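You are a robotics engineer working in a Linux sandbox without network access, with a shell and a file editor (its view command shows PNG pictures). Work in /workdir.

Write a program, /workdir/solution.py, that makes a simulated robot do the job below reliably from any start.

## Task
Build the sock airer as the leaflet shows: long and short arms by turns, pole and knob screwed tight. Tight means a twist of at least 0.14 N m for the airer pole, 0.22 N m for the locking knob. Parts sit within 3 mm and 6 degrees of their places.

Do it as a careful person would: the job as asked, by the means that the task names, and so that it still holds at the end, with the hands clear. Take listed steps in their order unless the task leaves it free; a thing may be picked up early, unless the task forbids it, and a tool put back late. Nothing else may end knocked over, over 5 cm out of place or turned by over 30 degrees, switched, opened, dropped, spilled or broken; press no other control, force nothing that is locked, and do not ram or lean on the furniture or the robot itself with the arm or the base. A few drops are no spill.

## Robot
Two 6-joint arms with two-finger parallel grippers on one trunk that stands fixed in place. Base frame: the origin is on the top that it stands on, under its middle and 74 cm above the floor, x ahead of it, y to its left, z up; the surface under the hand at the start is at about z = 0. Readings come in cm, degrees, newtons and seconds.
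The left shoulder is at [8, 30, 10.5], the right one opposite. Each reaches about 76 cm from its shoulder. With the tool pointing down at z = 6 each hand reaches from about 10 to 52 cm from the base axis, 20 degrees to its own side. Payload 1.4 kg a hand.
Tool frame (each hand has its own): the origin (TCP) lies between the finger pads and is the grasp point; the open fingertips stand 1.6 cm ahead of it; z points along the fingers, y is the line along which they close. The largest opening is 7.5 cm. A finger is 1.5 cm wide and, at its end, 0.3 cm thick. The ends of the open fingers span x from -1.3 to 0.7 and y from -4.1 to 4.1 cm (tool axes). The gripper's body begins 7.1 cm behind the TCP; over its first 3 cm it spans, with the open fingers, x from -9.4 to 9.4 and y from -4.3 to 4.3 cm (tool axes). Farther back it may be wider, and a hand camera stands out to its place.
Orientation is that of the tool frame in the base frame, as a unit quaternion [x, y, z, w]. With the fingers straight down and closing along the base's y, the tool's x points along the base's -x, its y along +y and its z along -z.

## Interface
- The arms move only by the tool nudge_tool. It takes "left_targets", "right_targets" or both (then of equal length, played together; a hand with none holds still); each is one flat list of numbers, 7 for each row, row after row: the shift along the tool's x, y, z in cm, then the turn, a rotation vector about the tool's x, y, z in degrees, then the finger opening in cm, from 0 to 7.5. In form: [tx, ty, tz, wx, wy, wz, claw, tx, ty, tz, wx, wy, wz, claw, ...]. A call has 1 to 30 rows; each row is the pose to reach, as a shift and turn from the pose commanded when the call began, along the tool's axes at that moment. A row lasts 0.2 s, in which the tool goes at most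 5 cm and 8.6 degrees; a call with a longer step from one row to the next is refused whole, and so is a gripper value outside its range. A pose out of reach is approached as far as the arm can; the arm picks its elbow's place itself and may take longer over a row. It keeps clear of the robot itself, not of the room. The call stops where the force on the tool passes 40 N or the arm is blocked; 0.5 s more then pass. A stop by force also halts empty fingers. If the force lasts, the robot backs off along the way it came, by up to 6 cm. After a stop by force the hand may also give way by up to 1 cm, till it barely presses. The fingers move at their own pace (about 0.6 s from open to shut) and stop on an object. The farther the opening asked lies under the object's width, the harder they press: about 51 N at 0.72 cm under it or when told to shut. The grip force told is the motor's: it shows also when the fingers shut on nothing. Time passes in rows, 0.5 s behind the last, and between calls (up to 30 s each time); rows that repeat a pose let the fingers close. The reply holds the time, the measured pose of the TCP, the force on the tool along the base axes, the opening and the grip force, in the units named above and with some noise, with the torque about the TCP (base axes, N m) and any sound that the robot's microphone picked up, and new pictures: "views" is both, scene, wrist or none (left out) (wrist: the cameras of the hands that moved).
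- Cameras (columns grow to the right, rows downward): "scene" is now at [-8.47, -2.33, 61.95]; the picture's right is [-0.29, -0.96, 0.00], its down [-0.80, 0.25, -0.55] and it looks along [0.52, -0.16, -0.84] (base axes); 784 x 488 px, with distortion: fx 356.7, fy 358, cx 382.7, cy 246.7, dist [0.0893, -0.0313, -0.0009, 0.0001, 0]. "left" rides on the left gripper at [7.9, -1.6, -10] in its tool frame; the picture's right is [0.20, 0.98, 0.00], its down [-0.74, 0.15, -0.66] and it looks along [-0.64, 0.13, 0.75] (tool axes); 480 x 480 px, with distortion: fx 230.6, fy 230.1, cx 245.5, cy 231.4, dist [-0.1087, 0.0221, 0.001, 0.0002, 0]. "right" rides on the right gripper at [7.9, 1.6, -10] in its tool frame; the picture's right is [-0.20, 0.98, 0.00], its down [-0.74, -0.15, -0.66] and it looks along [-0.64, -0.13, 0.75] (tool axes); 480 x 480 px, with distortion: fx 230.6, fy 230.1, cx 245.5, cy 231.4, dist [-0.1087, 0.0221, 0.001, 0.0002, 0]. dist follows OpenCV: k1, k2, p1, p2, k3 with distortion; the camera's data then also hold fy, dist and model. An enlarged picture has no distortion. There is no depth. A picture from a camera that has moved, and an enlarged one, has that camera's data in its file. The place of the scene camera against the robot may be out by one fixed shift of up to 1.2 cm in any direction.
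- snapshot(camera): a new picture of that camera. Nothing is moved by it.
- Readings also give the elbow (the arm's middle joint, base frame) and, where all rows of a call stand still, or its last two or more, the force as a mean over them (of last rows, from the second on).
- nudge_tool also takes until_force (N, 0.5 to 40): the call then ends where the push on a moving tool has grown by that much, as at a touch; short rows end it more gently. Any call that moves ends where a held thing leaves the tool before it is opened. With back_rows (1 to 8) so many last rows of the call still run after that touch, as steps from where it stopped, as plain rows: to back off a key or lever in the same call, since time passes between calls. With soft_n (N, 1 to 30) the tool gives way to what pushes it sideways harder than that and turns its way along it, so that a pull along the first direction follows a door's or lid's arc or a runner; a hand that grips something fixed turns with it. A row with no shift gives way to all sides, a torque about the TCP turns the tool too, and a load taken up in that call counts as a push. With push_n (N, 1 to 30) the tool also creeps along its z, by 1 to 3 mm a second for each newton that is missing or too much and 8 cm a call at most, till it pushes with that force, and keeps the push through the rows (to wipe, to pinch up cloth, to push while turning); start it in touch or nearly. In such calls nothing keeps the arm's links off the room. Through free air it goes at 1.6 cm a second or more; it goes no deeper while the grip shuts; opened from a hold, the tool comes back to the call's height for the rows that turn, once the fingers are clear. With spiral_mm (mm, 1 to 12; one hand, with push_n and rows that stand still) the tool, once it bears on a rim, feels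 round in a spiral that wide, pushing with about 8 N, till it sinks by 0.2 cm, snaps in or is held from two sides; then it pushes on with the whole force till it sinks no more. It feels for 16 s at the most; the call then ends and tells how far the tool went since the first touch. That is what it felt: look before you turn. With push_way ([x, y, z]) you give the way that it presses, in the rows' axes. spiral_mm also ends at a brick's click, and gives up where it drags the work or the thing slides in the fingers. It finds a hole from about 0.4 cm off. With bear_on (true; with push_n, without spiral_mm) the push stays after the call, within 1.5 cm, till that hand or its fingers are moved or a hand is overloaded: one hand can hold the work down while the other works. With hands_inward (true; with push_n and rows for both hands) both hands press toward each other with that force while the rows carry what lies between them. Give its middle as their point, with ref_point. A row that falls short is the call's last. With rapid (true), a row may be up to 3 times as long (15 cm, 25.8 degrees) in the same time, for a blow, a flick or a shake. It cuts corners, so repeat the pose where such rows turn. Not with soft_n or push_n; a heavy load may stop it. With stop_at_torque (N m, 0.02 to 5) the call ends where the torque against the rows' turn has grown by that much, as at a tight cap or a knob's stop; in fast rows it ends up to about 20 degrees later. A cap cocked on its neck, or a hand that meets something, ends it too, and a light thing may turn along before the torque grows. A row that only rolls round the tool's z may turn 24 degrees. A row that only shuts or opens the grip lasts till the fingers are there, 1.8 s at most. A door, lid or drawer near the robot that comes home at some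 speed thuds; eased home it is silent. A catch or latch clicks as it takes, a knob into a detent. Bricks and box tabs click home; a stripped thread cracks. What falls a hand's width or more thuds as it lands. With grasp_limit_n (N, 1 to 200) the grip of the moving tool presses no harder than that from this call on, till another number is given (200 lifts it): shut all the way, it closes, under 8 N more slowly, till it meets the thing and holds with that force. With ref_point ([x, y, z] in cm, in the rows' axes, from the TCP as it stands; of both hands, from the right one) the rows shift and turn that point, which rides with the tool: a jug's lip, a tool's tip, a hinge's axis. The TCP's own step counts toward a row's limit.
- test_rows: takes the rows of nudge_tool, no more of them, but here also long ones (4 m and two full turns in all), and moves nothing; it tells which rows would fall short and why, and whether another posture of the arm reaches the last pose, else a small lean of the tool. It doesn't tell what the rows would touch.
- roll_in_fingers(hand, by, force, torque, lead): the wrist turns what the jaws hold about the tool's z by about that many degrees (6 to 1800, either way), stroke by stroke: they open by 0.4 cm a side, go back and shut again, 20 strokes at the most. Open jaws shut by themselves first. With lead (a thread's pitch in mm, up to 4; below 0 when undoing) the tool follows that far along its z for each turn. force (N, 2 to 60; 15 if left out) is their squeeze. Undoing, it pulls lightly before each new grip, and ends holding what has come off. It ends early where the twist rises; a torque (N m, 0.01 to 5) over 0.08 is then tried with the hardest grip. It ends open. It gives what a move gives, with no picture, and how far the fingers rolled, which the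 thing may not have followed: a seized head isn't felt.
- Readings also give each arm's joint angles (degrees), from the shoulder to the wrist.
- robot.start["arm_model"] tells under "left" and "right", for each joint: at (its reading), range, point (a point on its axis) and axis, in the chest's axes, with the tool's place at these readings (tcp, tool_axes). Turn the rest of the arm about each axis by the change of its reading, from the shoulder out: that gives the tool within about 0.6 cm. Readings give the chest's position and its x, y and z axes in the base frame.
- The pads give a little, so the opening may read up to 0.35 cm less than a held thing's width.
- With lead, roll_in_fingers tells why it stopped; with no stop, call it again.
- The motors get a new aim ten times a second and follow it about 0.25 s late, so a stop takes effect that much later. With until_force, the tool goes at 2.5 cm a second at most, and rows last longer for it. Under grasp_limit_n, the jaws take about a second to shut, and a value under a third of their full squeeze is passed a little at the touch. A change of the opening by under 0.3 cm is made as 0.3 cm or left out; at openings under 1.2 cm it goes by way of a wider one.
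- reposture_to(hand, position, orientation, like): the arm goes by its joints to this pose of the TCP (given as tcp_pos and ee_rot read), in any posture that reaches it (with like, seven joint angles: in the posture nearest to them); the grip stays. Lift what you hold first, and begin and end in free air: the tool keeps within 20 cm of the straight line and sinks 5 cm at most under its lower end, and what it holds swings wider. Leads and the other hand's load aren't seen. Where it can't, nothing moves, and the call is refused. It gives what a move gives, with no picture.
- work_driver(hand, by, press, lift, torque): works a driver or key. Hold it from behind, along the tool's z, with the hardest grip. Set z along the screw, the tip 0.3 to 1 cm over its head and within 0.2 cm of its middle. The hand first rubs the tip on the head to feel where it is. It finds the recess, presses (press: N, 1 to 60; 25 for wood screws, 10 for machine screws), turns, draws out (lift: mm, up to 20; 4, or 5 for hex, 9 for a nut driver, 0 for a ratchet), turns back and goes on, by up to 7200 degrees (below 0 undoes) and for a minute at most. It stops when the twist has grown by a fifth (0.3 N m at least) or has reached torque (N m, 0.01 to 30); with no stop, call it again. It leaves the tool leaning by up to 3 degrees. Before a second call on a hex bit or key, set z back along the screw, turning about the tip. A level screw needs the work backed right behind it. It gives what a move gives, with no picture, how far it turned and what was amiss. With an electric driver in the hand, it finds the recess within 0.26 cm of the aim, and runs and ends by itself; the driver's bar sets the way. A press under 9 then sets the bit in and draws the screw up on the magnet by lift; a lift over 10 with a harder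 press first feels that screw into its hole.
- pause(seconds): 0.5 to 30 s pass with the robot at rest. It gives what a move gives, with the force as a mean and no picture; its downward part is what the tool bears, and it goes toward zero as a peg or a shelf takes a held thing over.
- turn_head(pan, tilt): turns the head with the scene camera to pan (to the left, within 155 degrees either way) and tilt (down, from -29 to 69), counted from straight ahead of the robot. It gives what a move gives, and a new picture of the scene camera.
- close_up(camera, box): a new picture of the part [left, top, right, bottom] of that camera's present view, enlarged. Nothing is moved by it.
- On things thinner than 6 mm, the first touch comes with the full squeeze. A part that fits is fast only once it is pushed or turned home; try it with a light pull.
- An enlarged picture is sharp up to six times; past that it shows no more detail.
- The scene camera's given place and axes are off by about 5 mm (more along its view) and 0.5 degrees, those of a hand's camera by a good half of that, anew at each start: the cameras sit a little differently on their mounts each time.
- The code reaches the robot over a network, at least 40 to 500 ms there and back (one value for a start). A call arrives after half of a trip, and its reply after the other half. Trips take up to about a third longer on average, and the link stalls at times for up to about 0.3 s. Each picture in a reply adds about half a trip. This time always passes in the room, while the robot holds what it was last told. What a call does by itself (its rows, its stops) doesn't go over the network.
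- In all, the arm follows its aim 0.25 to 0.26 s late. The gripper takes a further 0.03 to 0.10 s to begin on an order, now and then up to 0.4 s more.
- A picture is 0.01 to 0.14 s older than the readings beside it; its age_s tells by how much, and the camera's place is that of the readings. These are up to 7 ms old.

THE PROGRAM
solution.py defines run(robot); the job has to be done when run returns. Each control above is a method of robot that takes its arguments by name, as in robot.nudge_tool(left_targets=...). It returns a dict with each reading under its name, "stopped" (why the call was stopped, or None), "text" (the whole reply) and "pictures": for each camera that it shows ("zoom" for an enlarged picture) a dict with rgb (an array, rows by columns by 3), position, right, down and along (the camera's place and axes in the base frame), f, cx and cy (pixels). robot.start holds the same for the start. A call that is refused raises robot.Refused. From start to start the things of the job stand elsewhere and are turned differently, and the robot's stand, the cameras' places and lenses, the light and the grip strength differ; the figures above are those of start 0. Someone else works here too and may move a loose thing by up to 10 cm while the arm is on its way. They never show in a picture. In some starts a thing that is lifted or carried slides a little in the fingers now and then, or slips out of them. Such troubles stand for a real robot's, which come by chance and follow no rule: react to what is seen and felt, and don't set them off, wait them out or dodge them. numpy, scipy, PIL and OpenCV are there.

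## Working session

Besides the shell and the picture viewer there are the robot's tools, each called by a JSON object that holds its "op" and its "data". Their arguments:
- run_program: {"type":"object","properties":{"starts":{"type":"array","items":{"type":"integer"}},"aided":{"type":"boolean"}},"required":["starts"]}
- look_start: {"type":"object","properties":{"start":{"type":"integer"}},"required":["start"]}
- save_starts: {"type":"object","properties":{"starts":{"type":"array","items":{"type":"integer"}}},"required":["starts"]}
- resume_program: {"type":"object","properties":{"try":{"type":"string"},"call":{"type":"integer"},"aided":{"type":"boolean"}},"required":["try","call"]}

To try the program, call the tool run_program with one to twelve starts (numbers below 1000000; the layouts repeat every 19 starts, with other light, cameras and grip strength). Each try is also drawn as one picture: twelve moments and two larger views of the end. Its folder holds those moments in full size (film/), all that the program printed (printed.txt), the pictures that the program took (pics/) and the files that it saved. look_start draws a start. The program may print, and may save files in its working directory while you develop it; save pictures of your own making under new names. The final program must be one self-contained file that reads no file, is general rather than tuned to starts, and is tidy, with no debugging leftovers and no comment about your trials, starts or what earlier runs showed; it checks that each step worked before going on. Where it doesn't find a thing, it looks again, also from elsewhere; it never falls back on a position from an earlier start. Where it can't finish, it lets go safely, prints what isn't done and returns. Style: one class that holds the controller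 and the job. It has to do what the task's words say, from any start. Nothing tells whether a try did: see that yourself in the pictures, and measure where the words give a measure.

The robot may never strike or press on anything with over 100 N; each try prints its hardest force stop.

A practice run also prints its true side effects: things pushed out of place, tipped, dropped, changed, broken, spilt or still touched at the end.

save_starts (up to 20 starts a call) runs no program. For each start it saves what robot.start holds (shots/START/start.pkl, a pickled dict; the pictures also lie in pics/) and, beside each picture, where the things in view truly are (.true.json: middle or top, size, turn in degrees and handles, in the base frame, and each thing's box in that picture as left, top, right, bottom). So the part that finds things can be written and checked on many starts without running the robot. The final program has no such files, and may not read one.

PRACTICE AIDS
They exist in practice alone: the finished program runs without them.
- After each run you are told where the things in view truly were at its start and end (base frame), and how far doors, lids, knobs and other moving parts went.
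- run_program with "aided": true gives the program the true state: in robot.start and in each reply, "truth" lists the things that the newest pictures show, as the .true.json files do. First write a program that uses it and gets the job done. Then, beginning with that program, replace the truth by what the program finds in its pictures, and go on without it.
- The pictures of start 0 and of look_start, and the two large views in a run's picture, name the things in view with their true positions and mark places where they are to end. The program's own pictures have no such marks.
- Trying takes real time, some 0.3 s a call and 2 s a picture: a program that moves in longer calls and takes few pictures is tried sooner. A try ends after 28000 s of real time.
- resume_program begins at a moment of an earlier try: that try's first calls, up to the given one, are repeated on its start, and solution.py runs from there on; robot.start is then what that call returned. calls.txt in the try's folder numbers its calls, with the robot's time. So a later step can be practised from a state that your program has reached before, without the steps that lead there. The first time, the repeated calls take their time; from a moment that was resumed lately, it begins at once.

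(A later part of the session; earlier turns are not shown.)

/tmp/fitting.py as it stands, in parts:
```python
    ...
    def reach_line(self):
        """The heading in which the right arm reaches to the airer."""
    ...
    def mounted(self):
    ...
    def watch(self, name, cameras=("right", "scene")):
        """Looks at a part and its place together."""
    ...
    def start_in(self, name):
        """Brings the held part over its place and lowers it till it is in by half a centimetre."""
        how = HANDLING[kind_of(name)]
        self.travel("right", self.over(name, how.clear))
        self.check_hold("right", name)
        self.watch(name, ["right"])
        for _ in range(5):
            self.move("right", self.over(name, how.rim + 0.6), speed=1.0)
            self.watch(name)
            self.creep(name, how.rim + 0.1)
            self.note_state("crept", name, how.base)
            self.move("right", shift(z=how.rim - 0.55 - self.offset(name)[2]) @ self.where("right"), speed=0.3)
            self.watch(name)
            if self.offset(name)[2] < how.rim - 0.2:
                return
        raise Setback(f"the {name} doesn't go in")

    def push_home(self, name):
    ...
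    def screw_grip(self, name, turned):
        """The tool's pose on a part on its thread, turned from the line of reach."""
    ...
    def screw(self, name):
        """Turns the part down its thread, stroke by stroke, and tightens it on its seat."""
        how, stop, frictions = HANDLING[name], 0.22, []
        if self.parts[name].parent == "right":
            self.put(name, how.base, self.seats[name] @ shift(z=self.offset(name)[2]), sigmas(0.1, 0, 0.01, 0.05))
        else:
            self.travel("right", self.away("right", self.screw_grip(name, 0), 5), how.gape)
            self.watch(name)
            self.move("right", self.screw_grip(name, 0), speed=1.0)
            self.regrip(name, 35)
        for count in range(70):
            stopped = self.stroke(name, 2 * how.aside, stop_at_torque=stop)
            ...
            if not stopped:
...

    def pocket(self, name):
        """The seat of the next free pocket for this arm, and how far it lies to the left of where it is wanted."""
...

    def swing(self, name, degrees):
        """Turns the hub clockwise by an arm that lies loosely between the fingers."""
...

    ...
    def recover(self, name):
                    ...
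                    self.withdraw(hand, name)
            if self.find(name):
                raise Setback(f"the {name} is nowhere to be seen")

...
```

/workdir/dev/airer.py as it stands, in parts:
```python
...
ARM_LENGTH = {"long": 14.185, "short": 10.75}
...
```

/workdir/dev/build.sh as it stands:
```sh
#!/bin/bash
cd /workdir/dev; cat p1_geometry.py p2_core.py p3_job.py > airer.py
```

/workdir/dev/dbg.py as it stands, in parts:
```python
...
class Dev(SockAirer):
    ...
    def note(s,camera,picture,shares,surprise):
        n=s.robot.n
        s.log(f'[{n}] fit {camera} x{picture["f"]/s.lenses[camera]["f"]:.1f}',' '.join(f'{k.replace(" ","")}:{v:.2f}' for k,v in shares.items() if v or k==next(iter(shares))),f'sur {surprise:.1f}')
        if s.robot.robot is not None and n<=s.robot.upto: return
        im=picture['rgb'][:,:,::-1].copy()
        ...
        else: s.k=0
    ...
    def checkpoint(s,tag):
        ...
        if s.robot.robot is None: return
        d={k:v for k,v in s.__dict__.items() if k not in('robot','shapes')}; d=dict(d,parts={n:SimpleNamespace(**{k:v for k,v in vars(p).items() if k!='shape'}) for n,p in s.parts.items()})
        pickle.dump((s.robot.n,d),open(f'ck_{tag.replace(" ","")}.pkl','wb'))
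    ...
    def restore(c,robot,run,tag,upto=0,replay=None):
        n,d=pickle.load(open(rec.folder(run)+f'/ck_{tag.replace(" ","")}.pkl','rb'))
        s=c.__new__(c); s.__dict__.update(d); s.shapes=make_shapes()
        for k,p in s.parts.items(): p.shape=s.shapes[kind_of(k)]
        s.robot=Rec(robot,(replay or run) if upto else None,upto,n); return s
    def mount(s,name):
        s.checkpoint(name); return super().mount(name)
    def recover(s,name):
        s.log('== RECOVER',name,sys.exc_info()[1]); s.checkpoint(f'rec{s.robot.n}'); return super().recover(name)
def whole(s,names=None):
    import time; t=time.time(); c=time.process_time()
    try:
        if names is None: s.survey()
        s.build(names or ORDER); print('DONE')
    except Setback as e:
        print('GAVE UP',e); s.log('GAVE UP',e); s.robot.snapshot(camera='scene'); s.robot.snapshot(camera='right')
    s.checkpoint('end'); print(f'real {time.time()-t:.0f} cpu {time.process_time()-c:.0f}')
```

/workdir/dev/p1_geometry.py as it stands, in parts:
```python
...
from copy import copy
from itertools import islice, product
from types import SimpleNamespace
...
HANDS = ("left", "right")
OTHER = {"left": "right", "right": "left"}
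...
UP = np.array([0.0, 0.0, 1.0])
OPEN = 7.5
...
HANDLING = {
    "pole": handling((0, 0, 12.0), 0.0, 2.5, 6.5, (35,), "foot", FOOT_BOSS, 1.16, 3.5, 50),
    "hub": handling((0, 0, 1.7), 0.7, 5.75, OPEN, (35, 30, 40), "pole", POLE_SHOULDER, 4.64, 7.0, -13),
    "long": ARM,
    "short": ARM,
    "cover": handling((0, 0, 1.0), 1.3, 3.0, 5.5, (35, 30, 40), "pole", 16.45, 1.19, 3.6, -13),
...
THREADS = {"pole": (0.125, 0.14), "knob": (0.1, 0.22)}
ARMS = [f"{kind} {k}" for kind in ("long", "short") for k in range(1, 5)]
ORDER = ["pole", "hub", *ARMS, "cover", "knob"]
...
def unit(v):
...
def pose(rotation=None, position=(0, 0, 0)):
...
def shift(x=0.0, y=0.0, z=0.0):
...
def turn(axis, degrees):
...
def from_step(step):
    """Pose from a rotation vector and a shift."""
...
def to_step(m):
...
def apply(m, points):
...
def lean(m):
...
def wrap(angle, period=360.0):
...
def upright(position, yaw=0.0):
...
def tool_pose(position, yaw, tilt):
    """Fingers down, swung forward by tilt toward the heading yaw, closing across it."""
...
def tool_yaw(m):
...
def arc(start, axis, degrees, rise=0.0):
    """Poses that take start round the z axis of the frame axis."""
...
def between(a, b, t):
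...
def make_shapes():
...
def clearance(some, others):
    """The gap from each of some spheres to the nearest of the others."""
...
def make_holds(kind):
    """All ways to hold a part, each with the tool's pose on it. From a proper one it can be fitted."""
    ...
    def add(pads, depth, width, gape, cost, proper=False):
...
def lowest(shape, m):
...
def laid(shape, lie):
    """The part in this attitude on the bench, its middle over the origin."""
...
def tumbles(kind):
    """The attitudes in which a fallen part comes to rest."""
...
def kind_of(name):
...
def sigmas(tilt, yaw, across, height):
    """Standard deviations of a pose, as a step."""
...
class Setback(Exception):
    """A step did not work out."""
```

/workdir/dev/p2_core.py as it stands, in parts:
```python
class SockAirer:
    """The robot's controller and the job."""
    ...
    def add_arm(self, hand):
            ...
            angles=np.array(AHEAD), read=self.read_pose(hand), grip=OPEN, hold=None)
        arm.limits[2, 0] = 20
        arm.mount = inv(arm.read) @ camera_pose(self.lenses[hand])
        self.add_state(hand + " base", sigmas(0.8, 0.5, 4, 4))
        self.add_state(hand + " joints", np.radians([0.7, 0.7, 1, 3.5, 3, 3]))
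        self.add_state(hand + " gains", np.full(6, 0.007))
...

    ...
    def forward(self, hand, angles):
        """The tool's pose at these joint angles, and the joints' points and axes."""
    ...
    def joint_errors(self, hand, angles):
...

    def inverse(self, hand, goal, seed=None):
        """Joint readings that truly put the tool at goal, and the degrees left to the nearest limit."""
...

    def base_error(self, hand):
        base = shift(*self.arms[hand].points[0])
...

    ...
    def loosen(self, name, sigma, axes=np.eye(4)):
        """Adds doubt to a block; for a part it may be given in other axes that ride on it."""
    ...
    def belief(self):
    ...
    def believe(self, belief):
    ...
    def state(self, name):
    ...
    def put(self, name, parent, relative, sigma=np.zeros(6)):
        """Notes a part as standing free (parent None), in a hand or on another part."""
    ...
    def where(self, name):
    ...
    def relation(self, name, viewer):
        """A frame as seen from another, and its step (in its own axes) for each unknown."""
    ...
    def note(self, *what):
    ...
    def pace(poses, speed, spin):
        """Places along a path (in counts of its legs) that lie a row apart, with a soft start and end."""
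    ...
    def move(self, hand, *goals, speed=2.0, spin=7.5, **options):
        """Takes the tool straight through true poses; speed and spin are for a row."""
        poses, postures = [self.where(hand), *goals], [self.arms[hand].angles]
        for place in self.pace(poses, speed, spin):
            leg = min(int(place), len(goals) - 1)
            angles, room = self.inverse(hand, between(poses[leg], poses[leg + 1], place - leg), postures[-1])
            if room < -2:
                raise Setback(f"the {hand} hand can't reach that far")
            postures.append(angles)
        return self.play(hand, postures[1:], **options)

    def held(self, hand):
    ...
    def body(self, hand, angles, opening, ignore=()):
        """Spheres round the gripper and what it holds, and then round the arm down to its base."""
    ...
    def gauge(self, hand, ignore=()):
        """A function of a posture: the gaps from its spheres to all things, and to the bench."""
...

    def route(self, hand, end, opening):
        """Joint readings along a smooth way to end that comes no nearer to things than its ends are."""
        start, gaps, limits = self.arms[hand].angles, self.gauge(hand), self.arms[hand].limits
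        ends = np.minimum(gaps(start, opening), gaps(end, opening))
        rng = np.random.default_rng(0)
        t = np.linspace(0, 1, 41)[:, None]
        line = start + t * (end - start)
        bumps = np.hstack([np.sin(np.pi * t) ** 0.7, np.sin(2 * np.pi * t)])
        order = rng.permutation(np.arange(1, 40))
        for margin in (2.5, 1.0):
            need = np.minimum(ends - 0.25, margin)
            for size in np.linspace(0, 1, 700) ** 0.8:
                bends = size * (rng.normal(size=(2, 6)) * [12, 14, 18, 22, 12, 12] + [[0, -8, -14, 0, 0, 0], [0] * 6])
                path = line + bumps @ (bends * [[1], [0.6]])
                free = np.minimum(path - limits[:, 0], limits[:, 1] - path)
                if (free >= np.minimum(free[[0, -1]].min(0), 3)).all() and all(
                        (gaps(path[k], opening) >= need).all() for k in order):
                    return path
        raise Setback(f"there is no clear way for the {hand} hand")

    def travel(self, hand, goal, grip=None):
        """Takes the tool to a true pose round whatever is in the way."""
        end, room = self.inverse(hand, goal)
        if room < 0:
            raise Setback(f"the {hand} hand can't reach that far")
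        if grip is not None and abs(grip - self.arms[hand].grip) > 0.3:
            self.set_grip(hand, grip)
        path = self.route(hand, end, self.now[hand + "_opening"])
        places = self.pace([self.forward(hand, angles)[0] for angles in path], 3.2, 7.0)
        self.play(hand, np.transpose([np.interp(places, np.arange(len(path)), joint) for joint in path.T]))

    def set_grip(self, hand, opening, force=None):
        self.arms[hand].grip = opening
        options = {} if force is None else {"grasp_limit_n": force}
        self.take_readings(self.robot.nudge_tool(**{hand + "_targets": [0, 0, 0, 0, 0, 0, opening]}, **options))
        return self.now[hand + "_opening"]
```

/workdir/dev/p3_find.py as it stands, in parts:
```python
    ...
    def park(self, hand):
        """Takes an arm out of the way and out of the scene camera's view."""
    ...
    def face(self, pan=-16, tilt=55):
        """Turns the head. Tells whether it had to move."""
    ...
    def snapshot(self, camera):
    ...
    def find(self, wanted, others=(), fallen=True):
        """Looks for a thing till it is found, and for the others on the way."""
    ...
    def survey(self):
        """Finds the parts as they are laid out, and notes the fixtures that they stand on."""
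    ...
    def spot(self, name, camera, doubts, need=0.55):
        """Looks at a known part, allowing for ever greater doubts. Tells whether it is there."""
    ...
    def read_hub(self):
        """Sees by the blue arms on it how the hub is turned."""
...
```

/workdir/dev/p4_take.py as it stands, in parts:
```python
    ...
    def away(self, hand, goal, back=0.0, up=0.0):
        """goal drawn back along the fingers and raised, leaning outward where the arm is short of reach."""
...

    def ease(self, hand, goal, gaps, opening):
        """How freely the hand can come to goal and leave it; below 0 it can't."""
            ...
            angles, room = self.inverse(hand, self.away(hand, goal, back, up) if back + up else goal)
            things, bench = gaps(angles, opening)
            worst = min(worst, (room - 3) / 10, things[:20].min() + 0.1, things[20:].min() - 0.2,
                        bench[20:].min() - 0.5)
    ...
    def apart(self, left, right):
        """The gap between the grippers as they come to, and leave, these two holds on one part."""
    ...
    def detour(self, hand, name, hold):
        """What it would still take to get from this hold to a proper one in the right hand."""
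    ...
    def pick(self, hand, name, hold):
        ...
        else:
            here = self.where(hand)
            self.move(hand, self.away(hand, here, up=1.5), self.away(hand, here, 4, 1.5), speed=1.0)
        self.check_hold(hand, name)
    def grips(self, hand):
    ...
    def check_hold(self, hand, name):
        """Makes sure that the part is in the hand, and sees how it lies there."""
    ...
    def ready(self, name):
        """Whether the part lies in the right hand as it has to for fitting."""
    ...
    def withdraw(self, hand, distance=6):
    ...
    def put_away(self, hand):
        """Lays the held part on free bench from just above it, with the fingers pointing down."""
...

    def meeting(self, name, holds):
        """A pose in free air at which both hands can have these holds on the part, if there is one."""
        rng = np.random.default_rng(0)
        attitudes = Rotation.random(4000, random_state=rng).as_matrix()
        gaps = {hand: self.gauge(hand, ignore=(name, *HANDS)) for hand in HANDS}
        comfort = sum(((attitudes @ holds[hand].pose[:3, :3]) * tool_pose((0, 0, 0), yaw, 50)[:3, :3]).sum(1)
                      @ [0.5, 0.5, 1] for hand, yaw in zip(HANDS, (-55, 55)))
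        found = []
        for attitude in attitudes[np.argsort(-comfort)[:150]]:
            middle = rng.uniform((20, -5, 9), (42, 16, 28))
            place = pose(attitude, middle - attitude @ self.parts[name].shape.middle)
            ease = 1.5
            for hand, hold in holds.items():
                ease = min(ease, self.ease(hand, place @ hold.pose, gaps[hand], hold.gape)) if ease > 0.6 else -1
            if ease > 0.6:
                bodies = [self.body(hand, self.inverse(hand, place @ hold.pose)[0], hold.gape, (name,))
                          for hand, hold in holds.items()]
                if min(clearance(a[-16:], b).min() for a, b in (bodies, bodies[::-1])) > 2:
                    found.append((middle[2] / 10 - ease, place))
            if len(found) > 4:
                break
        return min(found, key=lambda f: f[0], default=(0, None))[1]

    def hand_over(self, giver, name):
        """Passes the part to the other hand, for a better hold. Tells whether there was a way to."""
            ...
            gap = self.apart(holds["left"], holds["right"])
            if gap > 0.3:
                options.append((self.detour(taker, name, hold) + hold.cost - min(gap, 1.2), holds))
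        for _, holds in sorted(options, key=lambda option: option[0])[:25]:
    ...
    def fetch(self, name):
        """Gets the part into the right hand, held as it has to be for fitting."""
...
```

```bash
cd /workdir; python3 - <<'E'
p=open('/tmp/fitting.py').read()
p='\n'+p
p=p.replace('''        self.check_hold("right", name)
        self.watch(name, ["right"])
        for _ in range(5):''','''        self.check_hold("right", name)
        if not self.ready(name):
            raise Setback(f"the {name} has slid too far in the fingers")
        self.watch(name, ["right"])
        for _ in range(5):''')
p=p.replace('''        else:
            self.travel("right", self.away("right", self.screw_grip(name, 0), 5), how.gape)''','''        else:
            self.arms["right"].hold = self.holds[name][0]
            self.travel("right", self.away("right", self.screw_grip(name, 0), 5), how.gape)''')
p=p[:p.index('    def swing(self')]+'''    def swing(self, degrees):
        """Turns the hub clockwise by an arm that lies loosely between the fingers."""
        self.set_grip("right", 1.5)
        self.move("right", *arc(self.where("right"), self.where("hub"), -degrees - 6 * np.sign(degrees)))
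        self.parts["hub"].pose = self.parts["hub"].pose @ turn("z", -degrees)
        self.loosen("hub", sigmas(0, 3, 0, 0))

    def turn_hub(self, degrees):
        """Comes back to whichever arm on the hub is handiest, and turns the hub clockwise by it."""
        hub, hold = self.where("hub"), self.holds["long"][0]
        gaps, options = self.gauge("right", ignore=("hub", *ARMS)), []
        for name, yaw in product(set(self.mounted()) & set(ARMS), (0, 180)):
            grasp = tool_pose((6, 0, -0.6), yaw, 30) @ shift(z=-hold.depth)
            ends = [hub @ turn("z", -t * degrees) @ self.seats[name] @ grasp for t in (0, 1.1)]
            options.append((min(self.ease("right", end, gaps, hold.gape) for end in ends) - yaw / 900, name, grasp))
        _, name, grasp = max(options, key=lambda option: option[0])
        self.arms["right"].hold = hold
        self.travel("right", self.away("right", self.where(name) @ grasp, 5), hold.gape)
        self.watch(name)
        self.move("right", self.where(name) @ grasp, speed=1.0)
        self.swing(degrees)
        self.withdraw("right", 5)
        self.watch(name)

    def seated(self, name):
        """Whether the part is on its seat, or on its thread on the way there."""
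        offset, slack = self.offset(name), HANDLING[name].rim if name in THREADS.keys() - self.done else 0
        return norm(offset[:2]) < 0.25 and abs(offset[2]) < 0.25 + slack and lean(self.where(name)) < 4.5

    def mount(self, name):
        """Fits one part, and sees that it stays on its seat with the hand off it."""
        how = HANDLING[kind_of(name)]
        if name not in self.mounted():
            self.seats.pop(name, None)
            while name in ARMS and self.pocket(name)[1] > 25:
                if self.held("right"):
                    self.put_away("right")
                self.turn_hub(np.clip(wrap(self.pocket(name)[1]), -45, 45))
            self.fetch(name)
            facing = tool_yaw(self.where(how.base) @ self.relation("right", name)[0])
            self.seats[name] = (self.pocket(name)[0] if name in ARMS
                                else upright((0, 0, how.seat), self.reach_line() + how.aside - facing))
            self.start_in(name)
            if name not in THREADS:
                self.push_home(name)
            following = [arm for arm in ARMS if arm not in self.mounted()]
            if name in ARMS and following and self.pocket(following[0])[1] > 15:
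                self.swing(min(self.pocket(following[0])[1], 95))
        if name in THREADS:
            self.screw(name)
        self.withdraw("right", 5)
        self.loosen(name, sigmas(0.5, 0, 0.02, 0.1))
        self.watch(name)
        if not self.seated(name):
            raise Setback(f"the {name} doesn't sit right")
        self.done.add(name)

    # ------------------------------------------------------------ the job as a whole

    def retreat(self, hand):
        """Lifts a held part out of its place, or opens an empty hand and draws it back from things."""
        name, here, hold = self.held(hand), self.where(hand), self.arms[hand].hold
        if name in self.seats and norm(self.offset(name)[:2]) < 1.5:
            rise = HANDLING[kind_of(name)].clear - self.offset(name)[2]
            self.move(hand, shift(z=max(rise, 0)) @ here, speed=1.0)
        elif hold and not name:
            self.set_grip(hand, hold.gape)
            gaps = self.gauge(hand)
            ways = [here, self.away(hand, here, back=5), self.away(hand, here, up=4)]
            self.move(hand, max(ways, key=lambda way: min(gaps(self.inverse(hand, way)[0], hold.gape).min(), 3)))

    def review(self):
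        """Looks the bench and the airer over, and forgets each part that is no longer where it was."""
        for hand in HANDS:
            self.park(hand)
        self.face()
        if not self.spot("foot", "scene", [sigmas(0, 0, 0.2, 0), sigmas(0, 0, 5, 0)]):
            raise Setback("the foot isn't where it was")
        if self.done & set(ARMS):
            self.read_hub()
        for name in ORDER:
            part = self.parts.get(name)
            pinned = name in THREADS or "cover" in self.done and name != "cover" or name == "hub" and self.done & set(ARMS)
            if not part or part.parent in HANDS or name in self.done and pinned:
                continue
            spin = 13 if part.shape.period == 45 else 1
            if not self.spot(name, "scene", [sigmas(1, spin, 0.2, 0.6 if part.parent else 0.1)], need=0.62):
                del self.parts[name]
            elif part.parent and not self.seated(name):
                self.put(name, None, self.where(name), sigmas(2, 2, 0.3, 0.3))
            if name not in self.mounted():
                self.done.discard(name)
            elif name not in THREADS:
                self.done.add(name)

    def recover(self):
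        """Gets back to a known state after a setback. A part that has dropped may have fallen into its place."""
        for hand in HANDS:
            name = self.held(hand)
            if name and not self.grips(hand):
                del self.parts[name]
                if name in self.seats:
                    self.put(name, HANDLING[kind_of(name)].base, self.seats[name] @ shift(z=0.5 * (name in THREADS)))
        for hand in sorted(HANDS, key=lambda hand: self.held(hand) is not None):
            self.retreat(hand)
            if self.held(hand):
                try:
                    self.check_hold(hand, self.held(hand))
                except Setback:
                    self.put_away(hand)
        self.review()

    def build(self):
        """Fits part after part, recovering from each setback, till all is done or nothing helps."""
        setbacks, troubled = 0, False
        while len(self.done) < len(ORDER) and setbacks < 10:
            try:
                if "foot" not in self.parts:
                    self.survey()
                elif troubled:
                    self.recover()
                troubled = False
                name = next(name for name in ORDER if name not in self.done)
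                self.mount(name)
                print(f"The {name} is fitted.")
                setbacks = 0
            except (Setback, self.robot.Refused) as setback:
                print(f"Setback: {setback}.")
                setbacks, troubled = setbacks + 1, True

    def finish(self):
        """Lets go of everything, takes the hands clear and tells how the job stands."""
        for hand in HANDS:
            with suppress(Setback, self.robot.Refused):
                self.retreat(hand)
                if self.held(hand):
                    self.put_away(hand)
                self.park(hand)
        missing = [name for name in ORDER if name not in self.done or not self.seated(name)]
        print("Not fitted: " + ", ".join(missing) + "." if missing else "The airer is built.")

    def note_state(self, *what):
        pass
'''
open('dev/p5_fit.py','w').write(p)
p=open('dev/p4_take.py').read()
p=p.replace('''            here = self.where(hand)
            self.move(hand, self.away(hand, here, up=1.5), self.away(hand, here, 4, 1.5), speed=1.0)''','''            here, up = self.where(hand), HANDLING[kind_of(name)].clear if self.where(name)[2, 3] > 15 else 1.5
            self.move(hand, self.away(hand, here, up=up), self.away(hand, here, 4, up), speed=1.0)''')
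p=p.replace('''                self.find(name)
''','''                self.find(name, ORDER)
''')
open('dev/p4_take.py','w').write(p)
open('dev/build.sh','w').write('#!/bin/bash\ncd /workdir/dev; cat p1_geometry.py p2_core.py p3_find.py p4_take.py p5_fit.py > airer.py\n')
p=open('dev/dbg.py').read()
p=p.replace('''            how=HANDLING[kind_of(name)]; t=inv(m)@shift(z=how.depth); txt=f'pads {(t[:3,3]-how.point).round(2)} tilt {180-lean(t):.1f} roll {np.degrees(t[2,1]):.1f}\'''','''            hold=s.arms[rel].hold; d=to_step(inv(hold.pose)@inv(m)); txt=f'{rel} dev {d[3:].round(2)} {np.degrees(d[:3]).round(1)}\'''')
p=p.replace('''if k not in('robot','shapes')}''','''if k not in('robot','shapes','holds')}''')
p=p.replace('''s.shapes=make_shapes()
''','''s.shapes=make_shapes(); s.holds={k:make_holds(k) for k in HANDLING}
        if not hasattr(s,'done'):
            s.done={n for n in s.parts if s.parts[n].parent not in (None,*HANDS)}
            for a in s.arms.values(): a.hold=None
''')
p=p[:p.index('    def mount(s,name)')]+'''    def mount(s,name):
        s.checkpoint(name); s.cur=name; return super().mount(name)
    def pick(s,hand,name,hold):
        s.log(f'-- pick {name} {hand} from {s.parts[name].parent}',s.desc(name),'hold',hold.pose[:3,3].round(1),f'tilt {180-lean(hold.pose):.0f}','proper'*hold.proper); return super().pick(hand,name,hold)
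    def desc(s,name):
        m=s.where(name); return f'mid {apply(m,s.parts[name].shape.middle).round(1)} lean {lean(m):.0f} low {lowest(s.parts[name].shape,m):.1f} x {m[:3,0].round(2)}'
    def identify(s,name,fallen,camera,picture):
        ok=super().identify(name,fallen,camera,picture)
        if fallen: s.log(f'-- identify {name} {camera}:',s.desc(name) if ok else None)
        return ok
    def weigh(s,name,guess,camera,picture):
        s.quiet=True; r=super().weigh(name,guess,camera,picture); s.quiet=False
        if r[0]>getattr(s,'bestev',{}).get(s.robot.n,0):
            s.bestev={s.robot.n:r[0]}; b=s.belief(); s.believe(tuple(copy(x) for x in r[1])); s.note(camera,picture,{name:r[0]},guess.rest); s.believe(b)
        return r
    def recover(s):
        s.log('== RECOVER',s.why); s.checkpoint(f'rec{s.robot.n}'); super().recover()
        if s.robot.start.get('truth') is not None:
            for t in s.robot.snapshot(camera='scene').get('truth') or []:
                if 'leaf' not in t['name'] and (t['tilt'] and t['tilt']>4 or kind_of(getattr(s,'cur','pole')) in t['name'] and (s.cur not in ARMS or t['foot_top_z'][0]<1 or 1.3<t['foot_top_z'][0]<16.4)): s.log('   TRUE',t['name'],t['centre'],t['yaw'],t['tilt'],t['foot_top_z'])
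        s.log('   missing',[n for n in ORDER if n not in s.parts],'done',len(s.done))
    hazard=0; drops=0
    def play(s,hand,postures,grip=None,**o):
        name=s.held(hand)
        if name and s.hazard and s.drops>0 and len(postures)>2 and s.grips(hand) and not s.grips(OTHER[hand]):
            k=int(s.rng.exponential(1/s.hazard*(s.bias.get(kind_of(name),1))))+1
            if k<len(postures):
                s.drops-=1; super().play(hand,postures[:k]); s.log(f'!! INJECT drop {name}',s.desc(name)); s.set_grip(hand,min(OPEN,s.arms[hand].hold.width+1.5))
                raise Setback('injected drop')
        return super().play(hand,postures,grip,**o)
    why=''
_init=Setback.__init__
def _i(e,*a): Dev.why=a[0]; _init(e,*a)
Setback.__init__=_i
def whole(s,drops=0,hazard=1/60,seed=None,bias={}):
    import time,builtins; t=time.time(); c=time.process_time()
    s.drops,s.hazard,s.bias=drops,hazard,bias; s.rng=np.random.default_rng(seed if seed is not None else abs(hash(os.getcwd()))%99999)
    import airer
    def pr(*a):
        s.log('PRINT',*a)
        if 'is fitted' not in a[0]: builtins.print(*(x[:110] for x in a))
    airer.print=pr
    try: s.build(); s.finish()
    except Exception:
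        print(traceback.format_exc()[-700:]); s.log(traceback.format_exc())
    s.checkpoint('end'); print(f'real {time.time()-t:.0f} cpu {time.process_time()-c:.0f}')
'''
p=p.replace('''        n=s.robot.n
        s.log(f'[{n}] fit''','''        n=s.robot.n
        if getattr(s,'quiet',0): return
        s.log(f'[{n}] fit''')
open('dev/dbg.py','w').write(p)
E
dev/build.sh; cat > /tmp/fake.py <<'E'
"""kinematic dry run: no pictures, looks always succeed"""
import sys,time; sys.path.insert(0,'/workdir/dev')
from dbg import *
class Fake(Dev):
    verbose=False
    def look(s,camera,names,*a,**k): return dict.fromkeys(names,1.0)
    def log(s,*a):
        if s.verbose and a[0].startswith('--'): print(*a)
    def note_state(s,*a): pass
    def checkpoint(s,*a): pass
    def play(s,hand,postures,grip=None,**o):
        arm=s.arms[hand]; prev=s.forward(hand,arm.angles)[0]
        for a in postures:
            m=s.forward(hand,a)[0]; st=to_step(inv(prev)@m); prev=m
            if norm(st[3:])>5 or np.degrees(norm(st[:3]))>8.6: print('ROW TOO LONG',norm(st[3:]),np.degrees(norm(st[:3])))
            s.minroom=min(getattr(s,'minroom',99),(a-arm.limits[:,0]).min(),(arm.limits[:,1]-a).min())
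            if s.held(hand): s.top=max(getattr(s,'top',0),m[2,3]); s.carry=getattr(s,'carry',0)+1
        arm.angles=np.array(postures[-1]); arm.read=prev; s.rows=getattr(s,'rows',0)+len(postures)
        return 'stop_at_torque' in o and s.offset(s.cur)[2]<0.03
    def twist(s): return 0.1 if s.offset(s.cur)[2]>0.02 else 0.7
    def set_grip(s,hand,opening,force=None):
        s.arms[hand].grip=opening; s.now[hand+'_opening']=opening or s.arms[hand].hold.width; s.now[hand+'_grip_force']=0 if opening else 40; return s.now[hand+'_opening']
    def mount(s,name):
        s.cur=name; t=time.time(); s.minroom=99; s.rows=s.top=s.carry=0; SockAirer.mount(s,name); print(f'{name}: {time.time()-t:.1f}s rows {s.rows}/{s.carry} room {s.minroom:.0f} top {s.top:.0f}',end=' | ')
    def recover(s): raise SystemExit(s.why)
if __name__=='__main__':
    import airer; airer.print=lambda *a:None
    for r in ('020_start0','020_start5','020_start13'):
        s=Fake.restore(None,r,'pole'); s.verbose=False; s.build(); print()
E
python3 /tmp/fake.py
```

```text
pole: 1.0s rows 576/35 room 16 top 19 | hub: 18.5s rows 341/127 room 6 top 30 | long 1: 0.3s rows 82/37 room 8 top 24 | long 2: 0.3s rows 81/35 room 8 top 24 | long 3: 0.3s rows 79/34 room 8 top 24 | long 4: 0.3s rows 70/33 room 10 top 24 | short 1: 0.4s rows 86/40 room 8 top 26 | short 2: 0.4s rows 82/41 room 8 top 27 | short 3: 0.4s rows 83/40 room 7 top 25 | short 4: 0.4s rows 72/42 room 10 top 25 | cover: 2.4s rows 69/38 room 10 top 33 | knob: 2.4s rows 744/33 room 4 top 31 | 
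pole: 0.9s rows 575/36 room 10 top 19 | hub: 1.3s rows 75/45 room 8 top 30 | long 1: 0.3s rows 78/35 room 9 top 24 | long 2: 0.3s rows 82/36 room 9 top 24 | long 3: 0.4s rows 76/33 room 9 top 24 | long 4: 0.3s rows 79/37 room 7 top 24 | short 1: 0.4s rows 87/41 room 9 top 24 | short 2: 0.3s rows 85/40 room 9 top 25 | short 3: 0.3s rows 82/40 room 8 top 25 | short 4: 0.4s rows 72/42 room 11 top 25 | cover: 2.2s rows 67/37 room 11 top 29 | knob: 2.2s rows 737/32 room 4 top 28 | 
pole: 0.9s rows 576/35 room 16 top 19 | hub: 1.2s rows 79/46 room 15 top 28 | long 1: 0.3s rows 82/37 room 11 top 24 | long 2: 0.3s rows 81/35 room 8 top 24 | long 3: 0.3s rows 76/33 room 8 top 24 | long 4: 0.3s rows 73/34 room 10 top 24 | short 1: 0.3s rows 86/40 room 8 top 25 | short 2: 0.3s rows 87/42 room 8 top 25 | short 3: 0.4s rows 82/41 room 8 top 27 | short 4: 0.3s rows 67/40 room 8 top 26 | cover: 2.5s rows 73/39 room 15 top 31 | replay done
```

```bash
cd /workdir; cat > /tmp/fall.py <<'E'
import sys; sys.path.insert(0,'/tmp')
from fake import *
import airer,copy as cp,collections; airer.print=lambda *a:None
def trial(name,run,tag,n,seed=0,verbose=False):
    rng=np.random.default_rng(seed); s0=Fake.restore(None,run,tag); s0.put('board',None,upright((48,-48,0)))
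    for h in HANDS: s0.park(h)
    kind=kind_of(name); shape=s0.shapes[kind]; src=s0.where(name)[:2,3]; foot=s0.where('foot')[:2,3]
    things=cKDTree(np.vstack([apply(s0.where(k),p.shape.cloud) for k,p in s0.parts.items() if k!=name]))
    res=collections.Counter(); t0=time.time()
    for i in range(n):
        while True:
            t=rng.uniform(); at=src+t*(foot-src)+rng.normal(size=2)*6; r=rng.integers(len(tumbles(kind)))
            if kind in ARM_LENGTH and rng.uniform()<.8: r=rng.integers(2)
            P=upright((*at,0),rng.uniform(0,360))@laid(shape,tumbles(kind)[r])
            if things.query(apply(P,shape.cloud))[0].min()>0.5: break
        s=cp.copy(s0); s.believe(s0.belief()); s.arms={h:cp.copy(a) for h,a in s0.arms.items()}; s.now=dict(s0.now); s.put(name,None,P); s.verbose=verbose; s.cur=name
        seq=[]; pick=s.pick; s.pick=lambda h,nm,ho:(seq.append(h[0].upper() if s.parts[nm].parent else h[0]),pick(h,nm,ho))
        s.find=lambda *a: (_ for _ in ()).throw(Setback('put away'))
        try: s.fetch(name); res[''.join(seq)]+=1
        except Setback as e: res['FAIL']+=1; print('   fail',name,'rest',r,'rel',(at-foot).round(0),'x',P[:2,0].round(1),'z',P[:2,2].round(1),''.join(seq),e)
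    print(name,dict(res),f'{(time.time()-t0)/n:.1f}s each',flush=True)
if __name__=='__main__':
    for a in sys.argv[1:]:
        name=a.replace('_',' '); trial(name,'020_start0',name,16)
E
(python3 /tmp/fall.py pole hub long_2 long_4 > /tmp/f1.txt 2>&1 &  python3 /tmp/fall.py short_3 cover knob > /tmp/f2.txt 2>&1; wait); cat /tmp/f1.txt /tmp/f2.txt
```

```text
Still running in the background as job /tmp/bash_jobs.1000/eba754bdc96c (pid 4398).
```

```bash
cat /tmp/f1.txt /tmp/f2.txt
```

```text
   fail pole rest 1 rel [ 24. -40.] x [0. 0.] z [0.6 0.8]  neither hand can take the pole
pole {'r': 13, 'rLR': 1, 'FAIL': 1, 'rr': 1} 1.5s each
hub {'r': 6, 'lRLr': 2, 'lRr': 1, 'lR': 6, 'rLR': 1} 9.5s each
   fail long 2 rest 1 rel [-25.  30.] x [ 0.7 -0.8] z [0.8 0.7] lRLRLRL the long 2 can't be got into the right hold
   fail long 2 rest 1 rel [-9. 12.] x [ 0.9 -0.4] z [0.4 0.9] lRLRLRL the long 2 can't be got into the right hold
   fail long 2 rest 1 rel [12.  6.] x [-0. -1.] z [ 1. -0.] lRLRLRL the long 2 can't be got into the right hold
long 2 {'FAIL': 3, 'lR': 10, 'r': 1, 'lRLR': 1, 'rLR': 1} 7.2s each
   fail long 4 rest 1 rel [-25.  21.] x [ 0.7 -0.8] z [0.8 0.7] lRLRLRL the long 4 can't be got into the right hold
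   fail long 4 rest 1 rel [-10.  13.] x [ 0.8 -0.5] z [0.5 0.8] lRLRLRL the long 4 can't be got into the right hold
   fail long 4 rest 1 rel [12.  6.] x [-0. -1.] z [ 1. -0.] lRLRLRL the long 4 can't be got into the right hold
long 4 {'FAIL': 3, 'lR': 9, 'lRLR': 4} 10.9s each
   fail short 3 rest 0 rel [  1. -16.] x [ 0.4 -0.9] z [-0.9 -0.4] rLRLRLR the short 3 can't be got into the right hold
   fail short 3 rest 1 rel [-25. -32.] x [ 0.7 -0.8] z [0.8 0.7] r there is no clear way for the right hand
   fail short 3 rest 1 rel [-10. -12.] x [-1.  -0.2] z [ 0.2 -1. ]  neither hand can take the short 3
   fail short 3 rest 1 rel [ -9. -12.] x [0.8 0.6] z [-0.6  0.8] r there is no clear way for the right hand
   fail short 3 rest 0 rel [-12. -16.] x [-1.  0.] z [0. 1.] rLRLRLR the short 3 can't be got into the right hold
   fail short 3 rest 3 rel [-14. -13.] x [-0.1  1. ] z [-0.   0.1] rLRLRLR the short 3 can't be got into the right hold
   fail short 3 rest 3 rel [  3. -11.] x [1.  0.3] z [0.1 0. ]  neither hand can take the short 3
   fail short 3 rest 0 rel [  3. -15.] x [ 0.4 -0.9] z [-0.9 -0.4]  neither hand can take the short 3
   fail short 3 rest 1 rel [-10. -18.] x [-0.8 -0.6] z [ 0.6 -0.8] rLRLRLR the short 3 can't be got into the right hold
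   fail short 3 rest 0 rel [ -9. -12.] x [-1.   0.2] z [0.2 1. ] r there is no clear way for the right hand
   fail short 3 rest 0 rel [-13. -23.] x [ 0.3 -0.9] z [-0.9 -0.3] rLRLRLR the short 3 can't be got into the right hold
   fail short 3 rest 3 rel [-12.  -8.] x [0.9 0.4] z [0.1 0. ]  neither hand can take the short 3
   fail short 3 rest 0 rel [-18. -32.] x [-0.9  0.5] z [0.5 0.9] rLRLRLR the short 3 can't be got into the right hold
   fail short 3 rest 1 rel [-25.  -4.] x [-0.8 -0.5] z [ 0.5 -0.8] lRLRL there is no clear way for the right hand
   fail short 3 rest 1 rel [12.  5.] x [-0. -1.] z [ 1. -0.] lRLRLRL the short 3 can't be got into the right hold
short 3 {'FAIL': 15, 'rLR': 1} 15.5s each
   fail cover rest 0 rel [13. 11.] x [-0.5 -0.9] z [0. 0.] lR put away
   fail cover rest 1 rel [12. 16.] x [ 0.4 -0.9] z [-0.  0.] l put away
   fail cover rest 1 rel [ 4. 13.] x [0.9 0.4] z [-0. -0.] l put away
   fail cover rest 1 rel [ 9. 14.] x [-0.1 -1. ] z [0. 0.] l put away
   fail cover rest 1 rel [16. 10.] x [-1.   0.2] z [ 0. -0.] l put away
   fail cover rest 1 rel [ 9. 16.] x [-0.4  0.9] z [ 0. -0.] l put away
   fail cover rest 1 rel [13.  9.] x [ 0.1 -1. ] z [-0.  0.] l put away
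cover {'FAIL': 7, 'r': 5, 'lR': 4} 21.9s each
```

```bash
kill -- -$(cat /tmp/bash_jobs.1000/eba754bdc96c/pid) 2>/dev/null; cd /workdir; cat > /tmp/a.py <<'E'
import sys; sys.path.insert(0,'/tmp')
from fake import *
s=Fake.restore(None,'020_start0','short 3')
for h in HANDS: s.park(h)
def d(h):
    p=h.pose@shift(z=h.depth); return f'at {p[:3,3].round(1)} z {h.pose[:3,2].round(2)} x {h.pose[:3,0].round(1)}'
prop=[h for h in s.holds['short'] if h.proper]
n=0
for h in s.holds['short']:
    g=s.apart(h,prop[0])
    if g>0.3 and abs(h.pose[1,2])>0.5:
        n+=1
        if n%2: continue
        t=time.time(); m=s.meeting('short 3',dict(left=h,right=prop[0])); print(d(h),f'{g:.1f}',None if m is None else (m[:3,3].round(0),m[2,:3].round(1)),f'{time.time()-t:.1f}')
E
python3 /tmp/a.py | head -70
```

```text
at [ 6.5  0.  -0.6] z [-0.26  0.97 -0.  ] x [-1.  -0.3  0. ] 0.5 None 0.7
at [ 6.5  0.  -0.6] z [-0.67  0.74  0.  ] x [ 0.7  0.7 -0. ] 0.6 (array([26., -2., 14.]), array([ 0.1, -0.8,  0.5])) 0.9
at [ 6.5  0.  -0.6] z [-0.26 -0.97  0.  ] x [-1.   0.3 -0. ] 0.5 (array([24., 13.,  7.]), array([0.7, 0.4, 0.6])) 0.2
at [ 6.5  0.  -0.6] z [-0.67 -0.74  0.  ] x [ 0.7 -0.7  0. ] 0.6 None 1.5
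at [ 8.6  0.  -0.6] z [-0.26  0.97 -0.  ] x [-1.  -0.3  0. ] 2.5 None 0.7
at [ 8.6  0.  -0.6] z [ 0.26  0.97 -0.  ] x [-1.   0.3 -0. ] 1.5 None 1.2
at [ 8.6  0.  -0.6] z [-0.  1. -0.] x [ 1.  0. -0.] 0.6 (array([31.,  2., 16.]), array([-0.7, -0.7, -0. ])) 1.5
at [ 8.6  0.  -0.6] z [-0.5   0.87  0.  ] x [ 0.9  0.5 -0. ] 2.4 (array([28.,  0., 19.]), array([-0.4, -0.9,  0.3])) 0.4
at [ 8.6  0.  -0.6] z [-0.5  -0.87  0.  ] x [-0.9  0.5 -0. ] 2.6 (array([24., -2., 10.]), array([ 0.7, -0. ,  0.7])) 0.4
at [ 8.6  0.  -0.6] z [ 0. -1.  0.] x [-1. -0.  0.] 2.2 (array([21.,  1., 11.]), array([0.7, 0.4, 0.6])) 0.2
at [ 8.6  0.  -0.6] z [ 0.5  -0.87  0.  ] x [-0.9 -0.5  0. ] 0.8 (array([24., 13.,  9.]), array([0.4, 0.6, 0.7])) 0.2
at [ 8.6  0.  -0.6] z [-0.26 -0.97  0.  ] x [ 1.  -0.3  0. ] 1.5 (array([30., -3., 24.]), array([-0.2,  0.6,  0.8])) 1.7
at [ 8.6  0.  -0.6] z [-0.67 -0.74  0.  ] x [ 0.7 -0.7  0. ] 2.7 None 1.6
```

```bash
cd /workdir; python3 - <<'E'
p=open('dev/p2_core.py').read()
a=p.index('    def inverse'); b=p.index('    def base_error')
p=p[:a]+'''    def unfold(self, hand, tools):
        """The joints' angles for tool poses, each but for a constant; NaN where a pose is out of reach.
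        Points in the plane of the arm are complex numbers."""
        arm = self.arms[hand]
        base, shoulder, elbow, knuckle, wrist, _ = arm.points
        length = (arm.tool[:3, 3] - wrist) @ arm.tool[:3, 2]

        def wrist_of(tool):
            place = tool[..., :3, 3] - length * tool[..., :3, 2] - base
            outward = unit(place * [1, 1, 0])
            across = np.cross(UP, outward)
            pivot = np.cross(across, tool[..., :3, 2])
            plane = outward + 1j * UP
            return plane, across, pivot, (place * plane).sum(-1), (unit(pivot) * plane).sum(-1)

        plane, _, _, place, facing = wrist_of(arm.tool)
        shoulder, elbow, knuckle = (np.array([shoulder, elbow, knuckle]) - base) @ plane
        upper, fore, last = abs(elbow - shoulder), abs(knuckle - elbow), (place - knuckle) / facing
        plane, across, pivot, place, facing = wrist_of(tools)
        span = place - last * facing - shoulder
        cosine = (abs(span) ** 2 - upper ** 2 - fore ** 2) / (2 * upper * fore)
        bend = np.arccos(np.where(abs(cosine) < 1, cosine, np.nan))
        rise = np.angle(span) + np.arctan2(fore * np.sin(bend), upper + fore * np.cos(bend))
        x, y, z = np.moveaxis(tools[..., :3, :3], -1, 0)
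        return np.degrees(np.stack([
            np.arctan2(plane[..., 1].real, plane[..., 0].real), -rise, bend, rise - bend - np.angle(facing),
            np.arctan2(norm(pivot, axis=-1), (across * z).sum(-1)),
            -np.arctan2((pivot * y).sum(-1), (pivot * x).sum(-1))], -1))

    def inverse(self, hand, goals):
        """Joint readings that truly put the tool at poses, and the degrees left to the nearest limit."""
        arm = self.arms[hand]
        goals = inv(self.base_error(hand)) @ goals @ inv(from_step(self.state(hand + " slack")))
        middle = arm.limits.mean(1)
        angles = middle + wrap((self.unfold(hand, goals) - arm.unfolded) * arm.senses + arm.zero - middle)
        angles -= self.joint_errors(hand, angles) / (1 + self.state(hand + " gains"))
        room = np.minimum(angles - arm.limits[:, 0], arm.limits[:, 1] - angles).min(-1)
        return np.nan_to_num(angles), np.nan_to_num(room, nan=-90.0)

'''+p[b:]
p=p.replace('''        arm.limits[2, 0] = 20
''','''        arm.limits[2, 0] = 20
        arm.unfolded = self.unfold(hand, arm.tool)
        arm.senses = np.sign(wrap(self.unfold(hand, self.forward(hand, arm.zero + 5)[0]) - arm.unfolded))
''')
p=p.replace('''        poses, postures = [self.where(hand), *goals], [self.arms[hand].angles]
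        for place in self.pace(poses, speed, spin):
            leg = min(int(place), len(goals) - 1)
            angles, room = self.inverse(hand, between(poses[leg], poses[leg + 1], place - leg), postures[-1])
            if room < -2:
                raise Setback(f"the {hand} hand can't reach that far")
            postures.append(angles)
        return self.play(hand, postures[1:], **options)''','''        poses, rows = [self.where(hand), *goals], []
        for place in self.pace(poses, speed, spin):
            leg = min(int(place), len(goals) - 1)
            rows.append(between(poses[leg], poses[leg + 1], place - leg))
        postures, room = self.inverse(hand, np.array(rows))
        if room.min() < -2:
            raise Setback(f"the {hand} hand can't reach that far")
        return self.play(hand, postures, **options)''')
a=p.index('    def route'); b=p.index('    def travel')
p=p[:a]+'''    def route(self, hand, end, opening):
        """Joint readings along a short, clear way to end. Only near its ends does the hand come close to things."""
        start, gaps, limits = self.arms[hand].angles, self.gauge(hand), self.arms[hand].limits
        ends = np.array([gaps(start, opening), gaps(end, opening)]) - 0.25
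        growth = np.r_[np.full(ends.shape[-1] - 16, 0.05), np.zeros(16)]
        rng = np.random.default_rng(0)

        def free(angles):
            need = ends + norm([start, end] - angles, axis=1)[:, None, None] * growth
            return (gaps(angles, opening) >= np.minimum(need.min(0), margin)).all()

        def advance(tree, target):
            way = min(tree, key=lambda way: norm(way[-1] - target))
            line = np.linspace(way[-1], target, int(norm(target - way[-1]) / 2.5) + 2)[1:]
            tree.append(way + list(takewhile(free, line)))
            return tree[-1]

        for margin, lap in product((2.8, 1.2), range(500)):
            if lap == 0:
                trees = [[start]], [[end]]
            stray = rng.normal(size=6) * [15, 16, 20, 25, 15, 20] + [0, -8, -14, 0, 0, 0]
            target = np.clip(start + rng.uniform() * (end - start) + (lap / 100) ** 0.4 * stray, *(limits + [4, -4]).T)
            way = advance(trees[lap % 2], target)
            rest = advance(trees[1 - lap % 2], way[-1])
            if norm(rest[-1] - way[-1]) < 1e-6:
                break
        else:
            raise Setback(f"there is no clear way for the {hand} hand")
        path = np.array(way + rest[-2::-1])[::-1 if lap % 2 else 1]
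        for _ in range(250 if lap else 0):
            first, last = np.sort(rng.integers(len(path), size=2))
            piece = path[first:last + 1]
            tauter = piece + (np.linspace(piece[0], piece[-1], len(piece)) - piece) * (rng.uniform(size=6) < 0.7)
            if all(map(free, rng.permutation(tauter[1:-1]))):
                piece[:] = tauter
        return path

'''+p[b:]
open('dev/p2_core.py','w').write(p)
p=open('dev/p1_geometry.py').read()
p=p.replace('import islice, product','import islice, product, takewhile')
open('dev/p1_geometry.py','w').write(p)

p=open('dev/p4_take.py').read()
a=p.index('    def meeting'); b=p.index('    def hand_over')
p=p[:a]+'''    def meeting(self, name, holds):
        """A low pose in free air at which both hands can have these holds on the part, if there is one."""
        rng = np.random.default_rng(0)
        places = np.tile(np.eye(4), (20000, 1, 1))
        places[:, :3, :3] = Rotation.random(len(places), random_state=rng).as_matrix()
        places[:, :3, 3] = rng.uniform((14, -12, 6), (46, 22, 32), (len(places), 3))
        merit = np.full(len(places), 1.5)
        for (hand, hold), back in product(holds.items(), (0, 8)):
            merit = np.minimum(merit, (self.inverse(hand, places @ hold.pose @ shift(z=-back))[1] - 8) / 10)
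            places, merit = places[merit > 0], merit[merit > 0]
        gaps = {hand: self.gauge(hand, ignore=(name, *HANDS)) for hand in HANDS}
        for place in places[np.argsort(places[:, 2, 3] / 15 - merit)[:300]]:
            if lowest(self.parts[name].shape, place) > 6 and all(
                    self.ease(hand, place @ hold.pose, gaps[hand], hold.gape, 1.5) > 0 for hand, hold in holds.items()):
                bodies = [self.body(hand, self.inverse(hand, place @ hold.pose)[0], hold.gape, (name,))
                          for hand, hold in holds.items()]
                if min(clearance(a[-16:], b).min() for a, b in (bodies, bodies[::-1])) > 2:
                    return place
        return None

'''+p[b:]
p=p.replace('''    def ease(self, hand, goal, gaps, opening):''','''    def ease(self, hand, goal, gaps, opening, margin=0.0):''')
p=p.replace('''            things, bench = gaps(angles, opening)
''','''            things, bench = gaps(angles, opening)[:, :-3] - margin
''')
p=p.replace('''            if gap > 0.3:
                options.append((self.detour(taker, name, hold) + hold.cost - min(gap, 1.2), holds))''','''            if gap > 0.3:
                options.append((self.detour(taker, name, hold) + hold.cost - min(gap, 1.2), holds))''')
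open('dev/p4_take.py','w').write(p)
p=open('dev/dbg.py').read()
p=p.replace('''        for k,p in s.parts.items(): p.shape''','''        for hand,arm in s.arms.items():
            arm.unfolded = s.unfold(hand, arm.tool); arm.senses = np.sign(wrap(s.unfold(hand, s.forward(hand, arm.zero + 5)[0]) - arm.unfolded))
        for k,p in s.parts.items(): p.shape''')
open('dev/dbg.py','w').write(p)
E
dev/build.sh; cat > /tmp/a.py <<'E'
import sys; sys.path.insert(0,'/tmp')
from fake import *
s=Fake.restore(None,'020_start5','short 3'); rng=np.random.default_rng(0)
for h in HANDS:
    arm=s.arms[h]; print(arm.senses); e=[]
    for _ in range(300):
        q=rng.uniform([-90,-40,30,-80,10,-110],[90,80,150,80,170,110]); T=s.base_error(h)@s.forward(h,q+s.joint_errors(h,q))[0]@from_step(s.state(h+' slack'))
        a,room=s.inverse(h,T); T2=s.base_error(h)@s.forward(h,a+s.joint_errors(h,a))[0]@from_step(s.state(h+' slack')); d=to_step(inv(T)@T2)
        e.append([abs(a-q).max(),norm(d[3:]),np.degrees(norm(d[:3]))])
    print(np.percentile(e,[50,80,90,100],axis=0).round(3))
t=time.time(); [s.inverse(h,T) for _ in range(100)]; print((time.time()-t)*10,'ms')
g=s.gauge(h); t=time.time(); [g(q,3) for _ in range(100)]; print((time.time()-t)*10,'ms')
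E
python3 /tmp/a.py; python3 /tmp/fake.py
```

```text
[-1.  1.  1.  1. -1. -1.]
[[  9.586   4.318   0.086]
 [ 21.439   6.537   0.112]
 [ 46.943   7.338   0.125]
 [234.813 107.562 171.606]]
[1. 1. 1. 1. 1. 1.]
[[  8.755   4.117   0.097]
 [ 18.216   6.515   0.128]
 [ 56.468   7.366   0.146]
 [251.991 112.213 178.209]]
0.19359588623046875 ms
0.3050875663757324 ms
ROW TOO LONG 5.9026058533698595 3.854249879384779
ROW TOO LONG 6.22393556111482 3.8541076717796736
ROW TOO LONG 6.0391984515525 3.6273205156199126
ROW TOO LONG 6.039198451552508 3.627320515619909
ROW TOO LONG 6.799828862881192 4.110958403563336
ROW TOO LONG 5.711757202087917 3.9248346894185384
ROW TOO LONG 5.9204081613114115 4.081815274861647
ROW TOO LONG 5.287415617024919 3.8509756058895848
ROW TOO LONG 5.520201153806514 3.8036809356564207
ROW TOO LONG 5.4351530122813285 3.624782038749365
ROW TOO LONG 5.435153012281336 3.6247820387493594
ROW TOO LONG 6.109338852629964 4.108081961018204
ROW TOO LONG 5.500146127044669 3.907695727650534
ROW TOO LONG 5.722309591180041 4.081356017376841
ROW TOO LONG 5.133696197320234 3.8508790469791134
ROW TOO LONG 5.366748972433054 3.803609122779731
ROW TOO LONG 5.288078463739007 3.6247228478313747
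ROW TOO LONG 5.288078463739007 3.624722847831377
ROW TOO LONG 5.941299812600788 4.108013539048079
ROW TOO LONG 5.519788114578883 3.9077024962119595
ROW TOO LONG 5.742811060608024 4.081363308373483
ROW TOO LONG 5.151531379416267 3.850890904378603
ROW TOO LONG 5.384564935211386 3.8036179003334056
ROW TOO LONG 5.3051580293700615 3.6247300664466517
ROW TOO LONG 5.305158029370034 3.6247300664466375
ROW TOO LONG 5.960815490032224 4.108021883302928the pole can't be got into the right hold
```

```bash
cd /workdir; python3 - <<'E'
p=open('dev/p2_core.py').read()
p=p.replace('''        base, shoulder, elbow, knuckle, wrist, _ = arm.points
        length = (arm.tool[:3, 3] - wrist) @ arm.tool[:3, 2]
''','''        base, shoulder, elbow, knuckle = arm.points[:4]
        yaw, roll = apply(inv(arm.tool), arm.points[4:])
''').replace('''            place = tool[..., :3, 3] - length * tool[..., :3, 2] - base''','''            place = tool[..., :3, :] @ [*roll[:2], yaw[2], 1] - base''')
open('dev/p2_core.py','w').write(p)
E
dev/build.sh; python3 /tmp/a.py; python3 /tmp/fake.py | head -20
```

```text
[-1.  1.  1.  1. -1. -1.]
[[  0.013   0.005   0.007]
 [  0.026   0.006   0.009]
 [  0.048   0.007   0.01 ]
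 [237.579   0.01    0.011]]
[1. 1. 1. 1. 1. 1.]
[[  0.012   0.003   0.012]
 [  0.023   0.005   0.015]
 [  0.037   0.006   0.016]
 [227.881   0.009   0.019]]
0.19563913345336914 ms
0.29690027236938477 ms
pole: 7.6s rows 576/35 room 16 top 19 | the left hand can't reach that far
```

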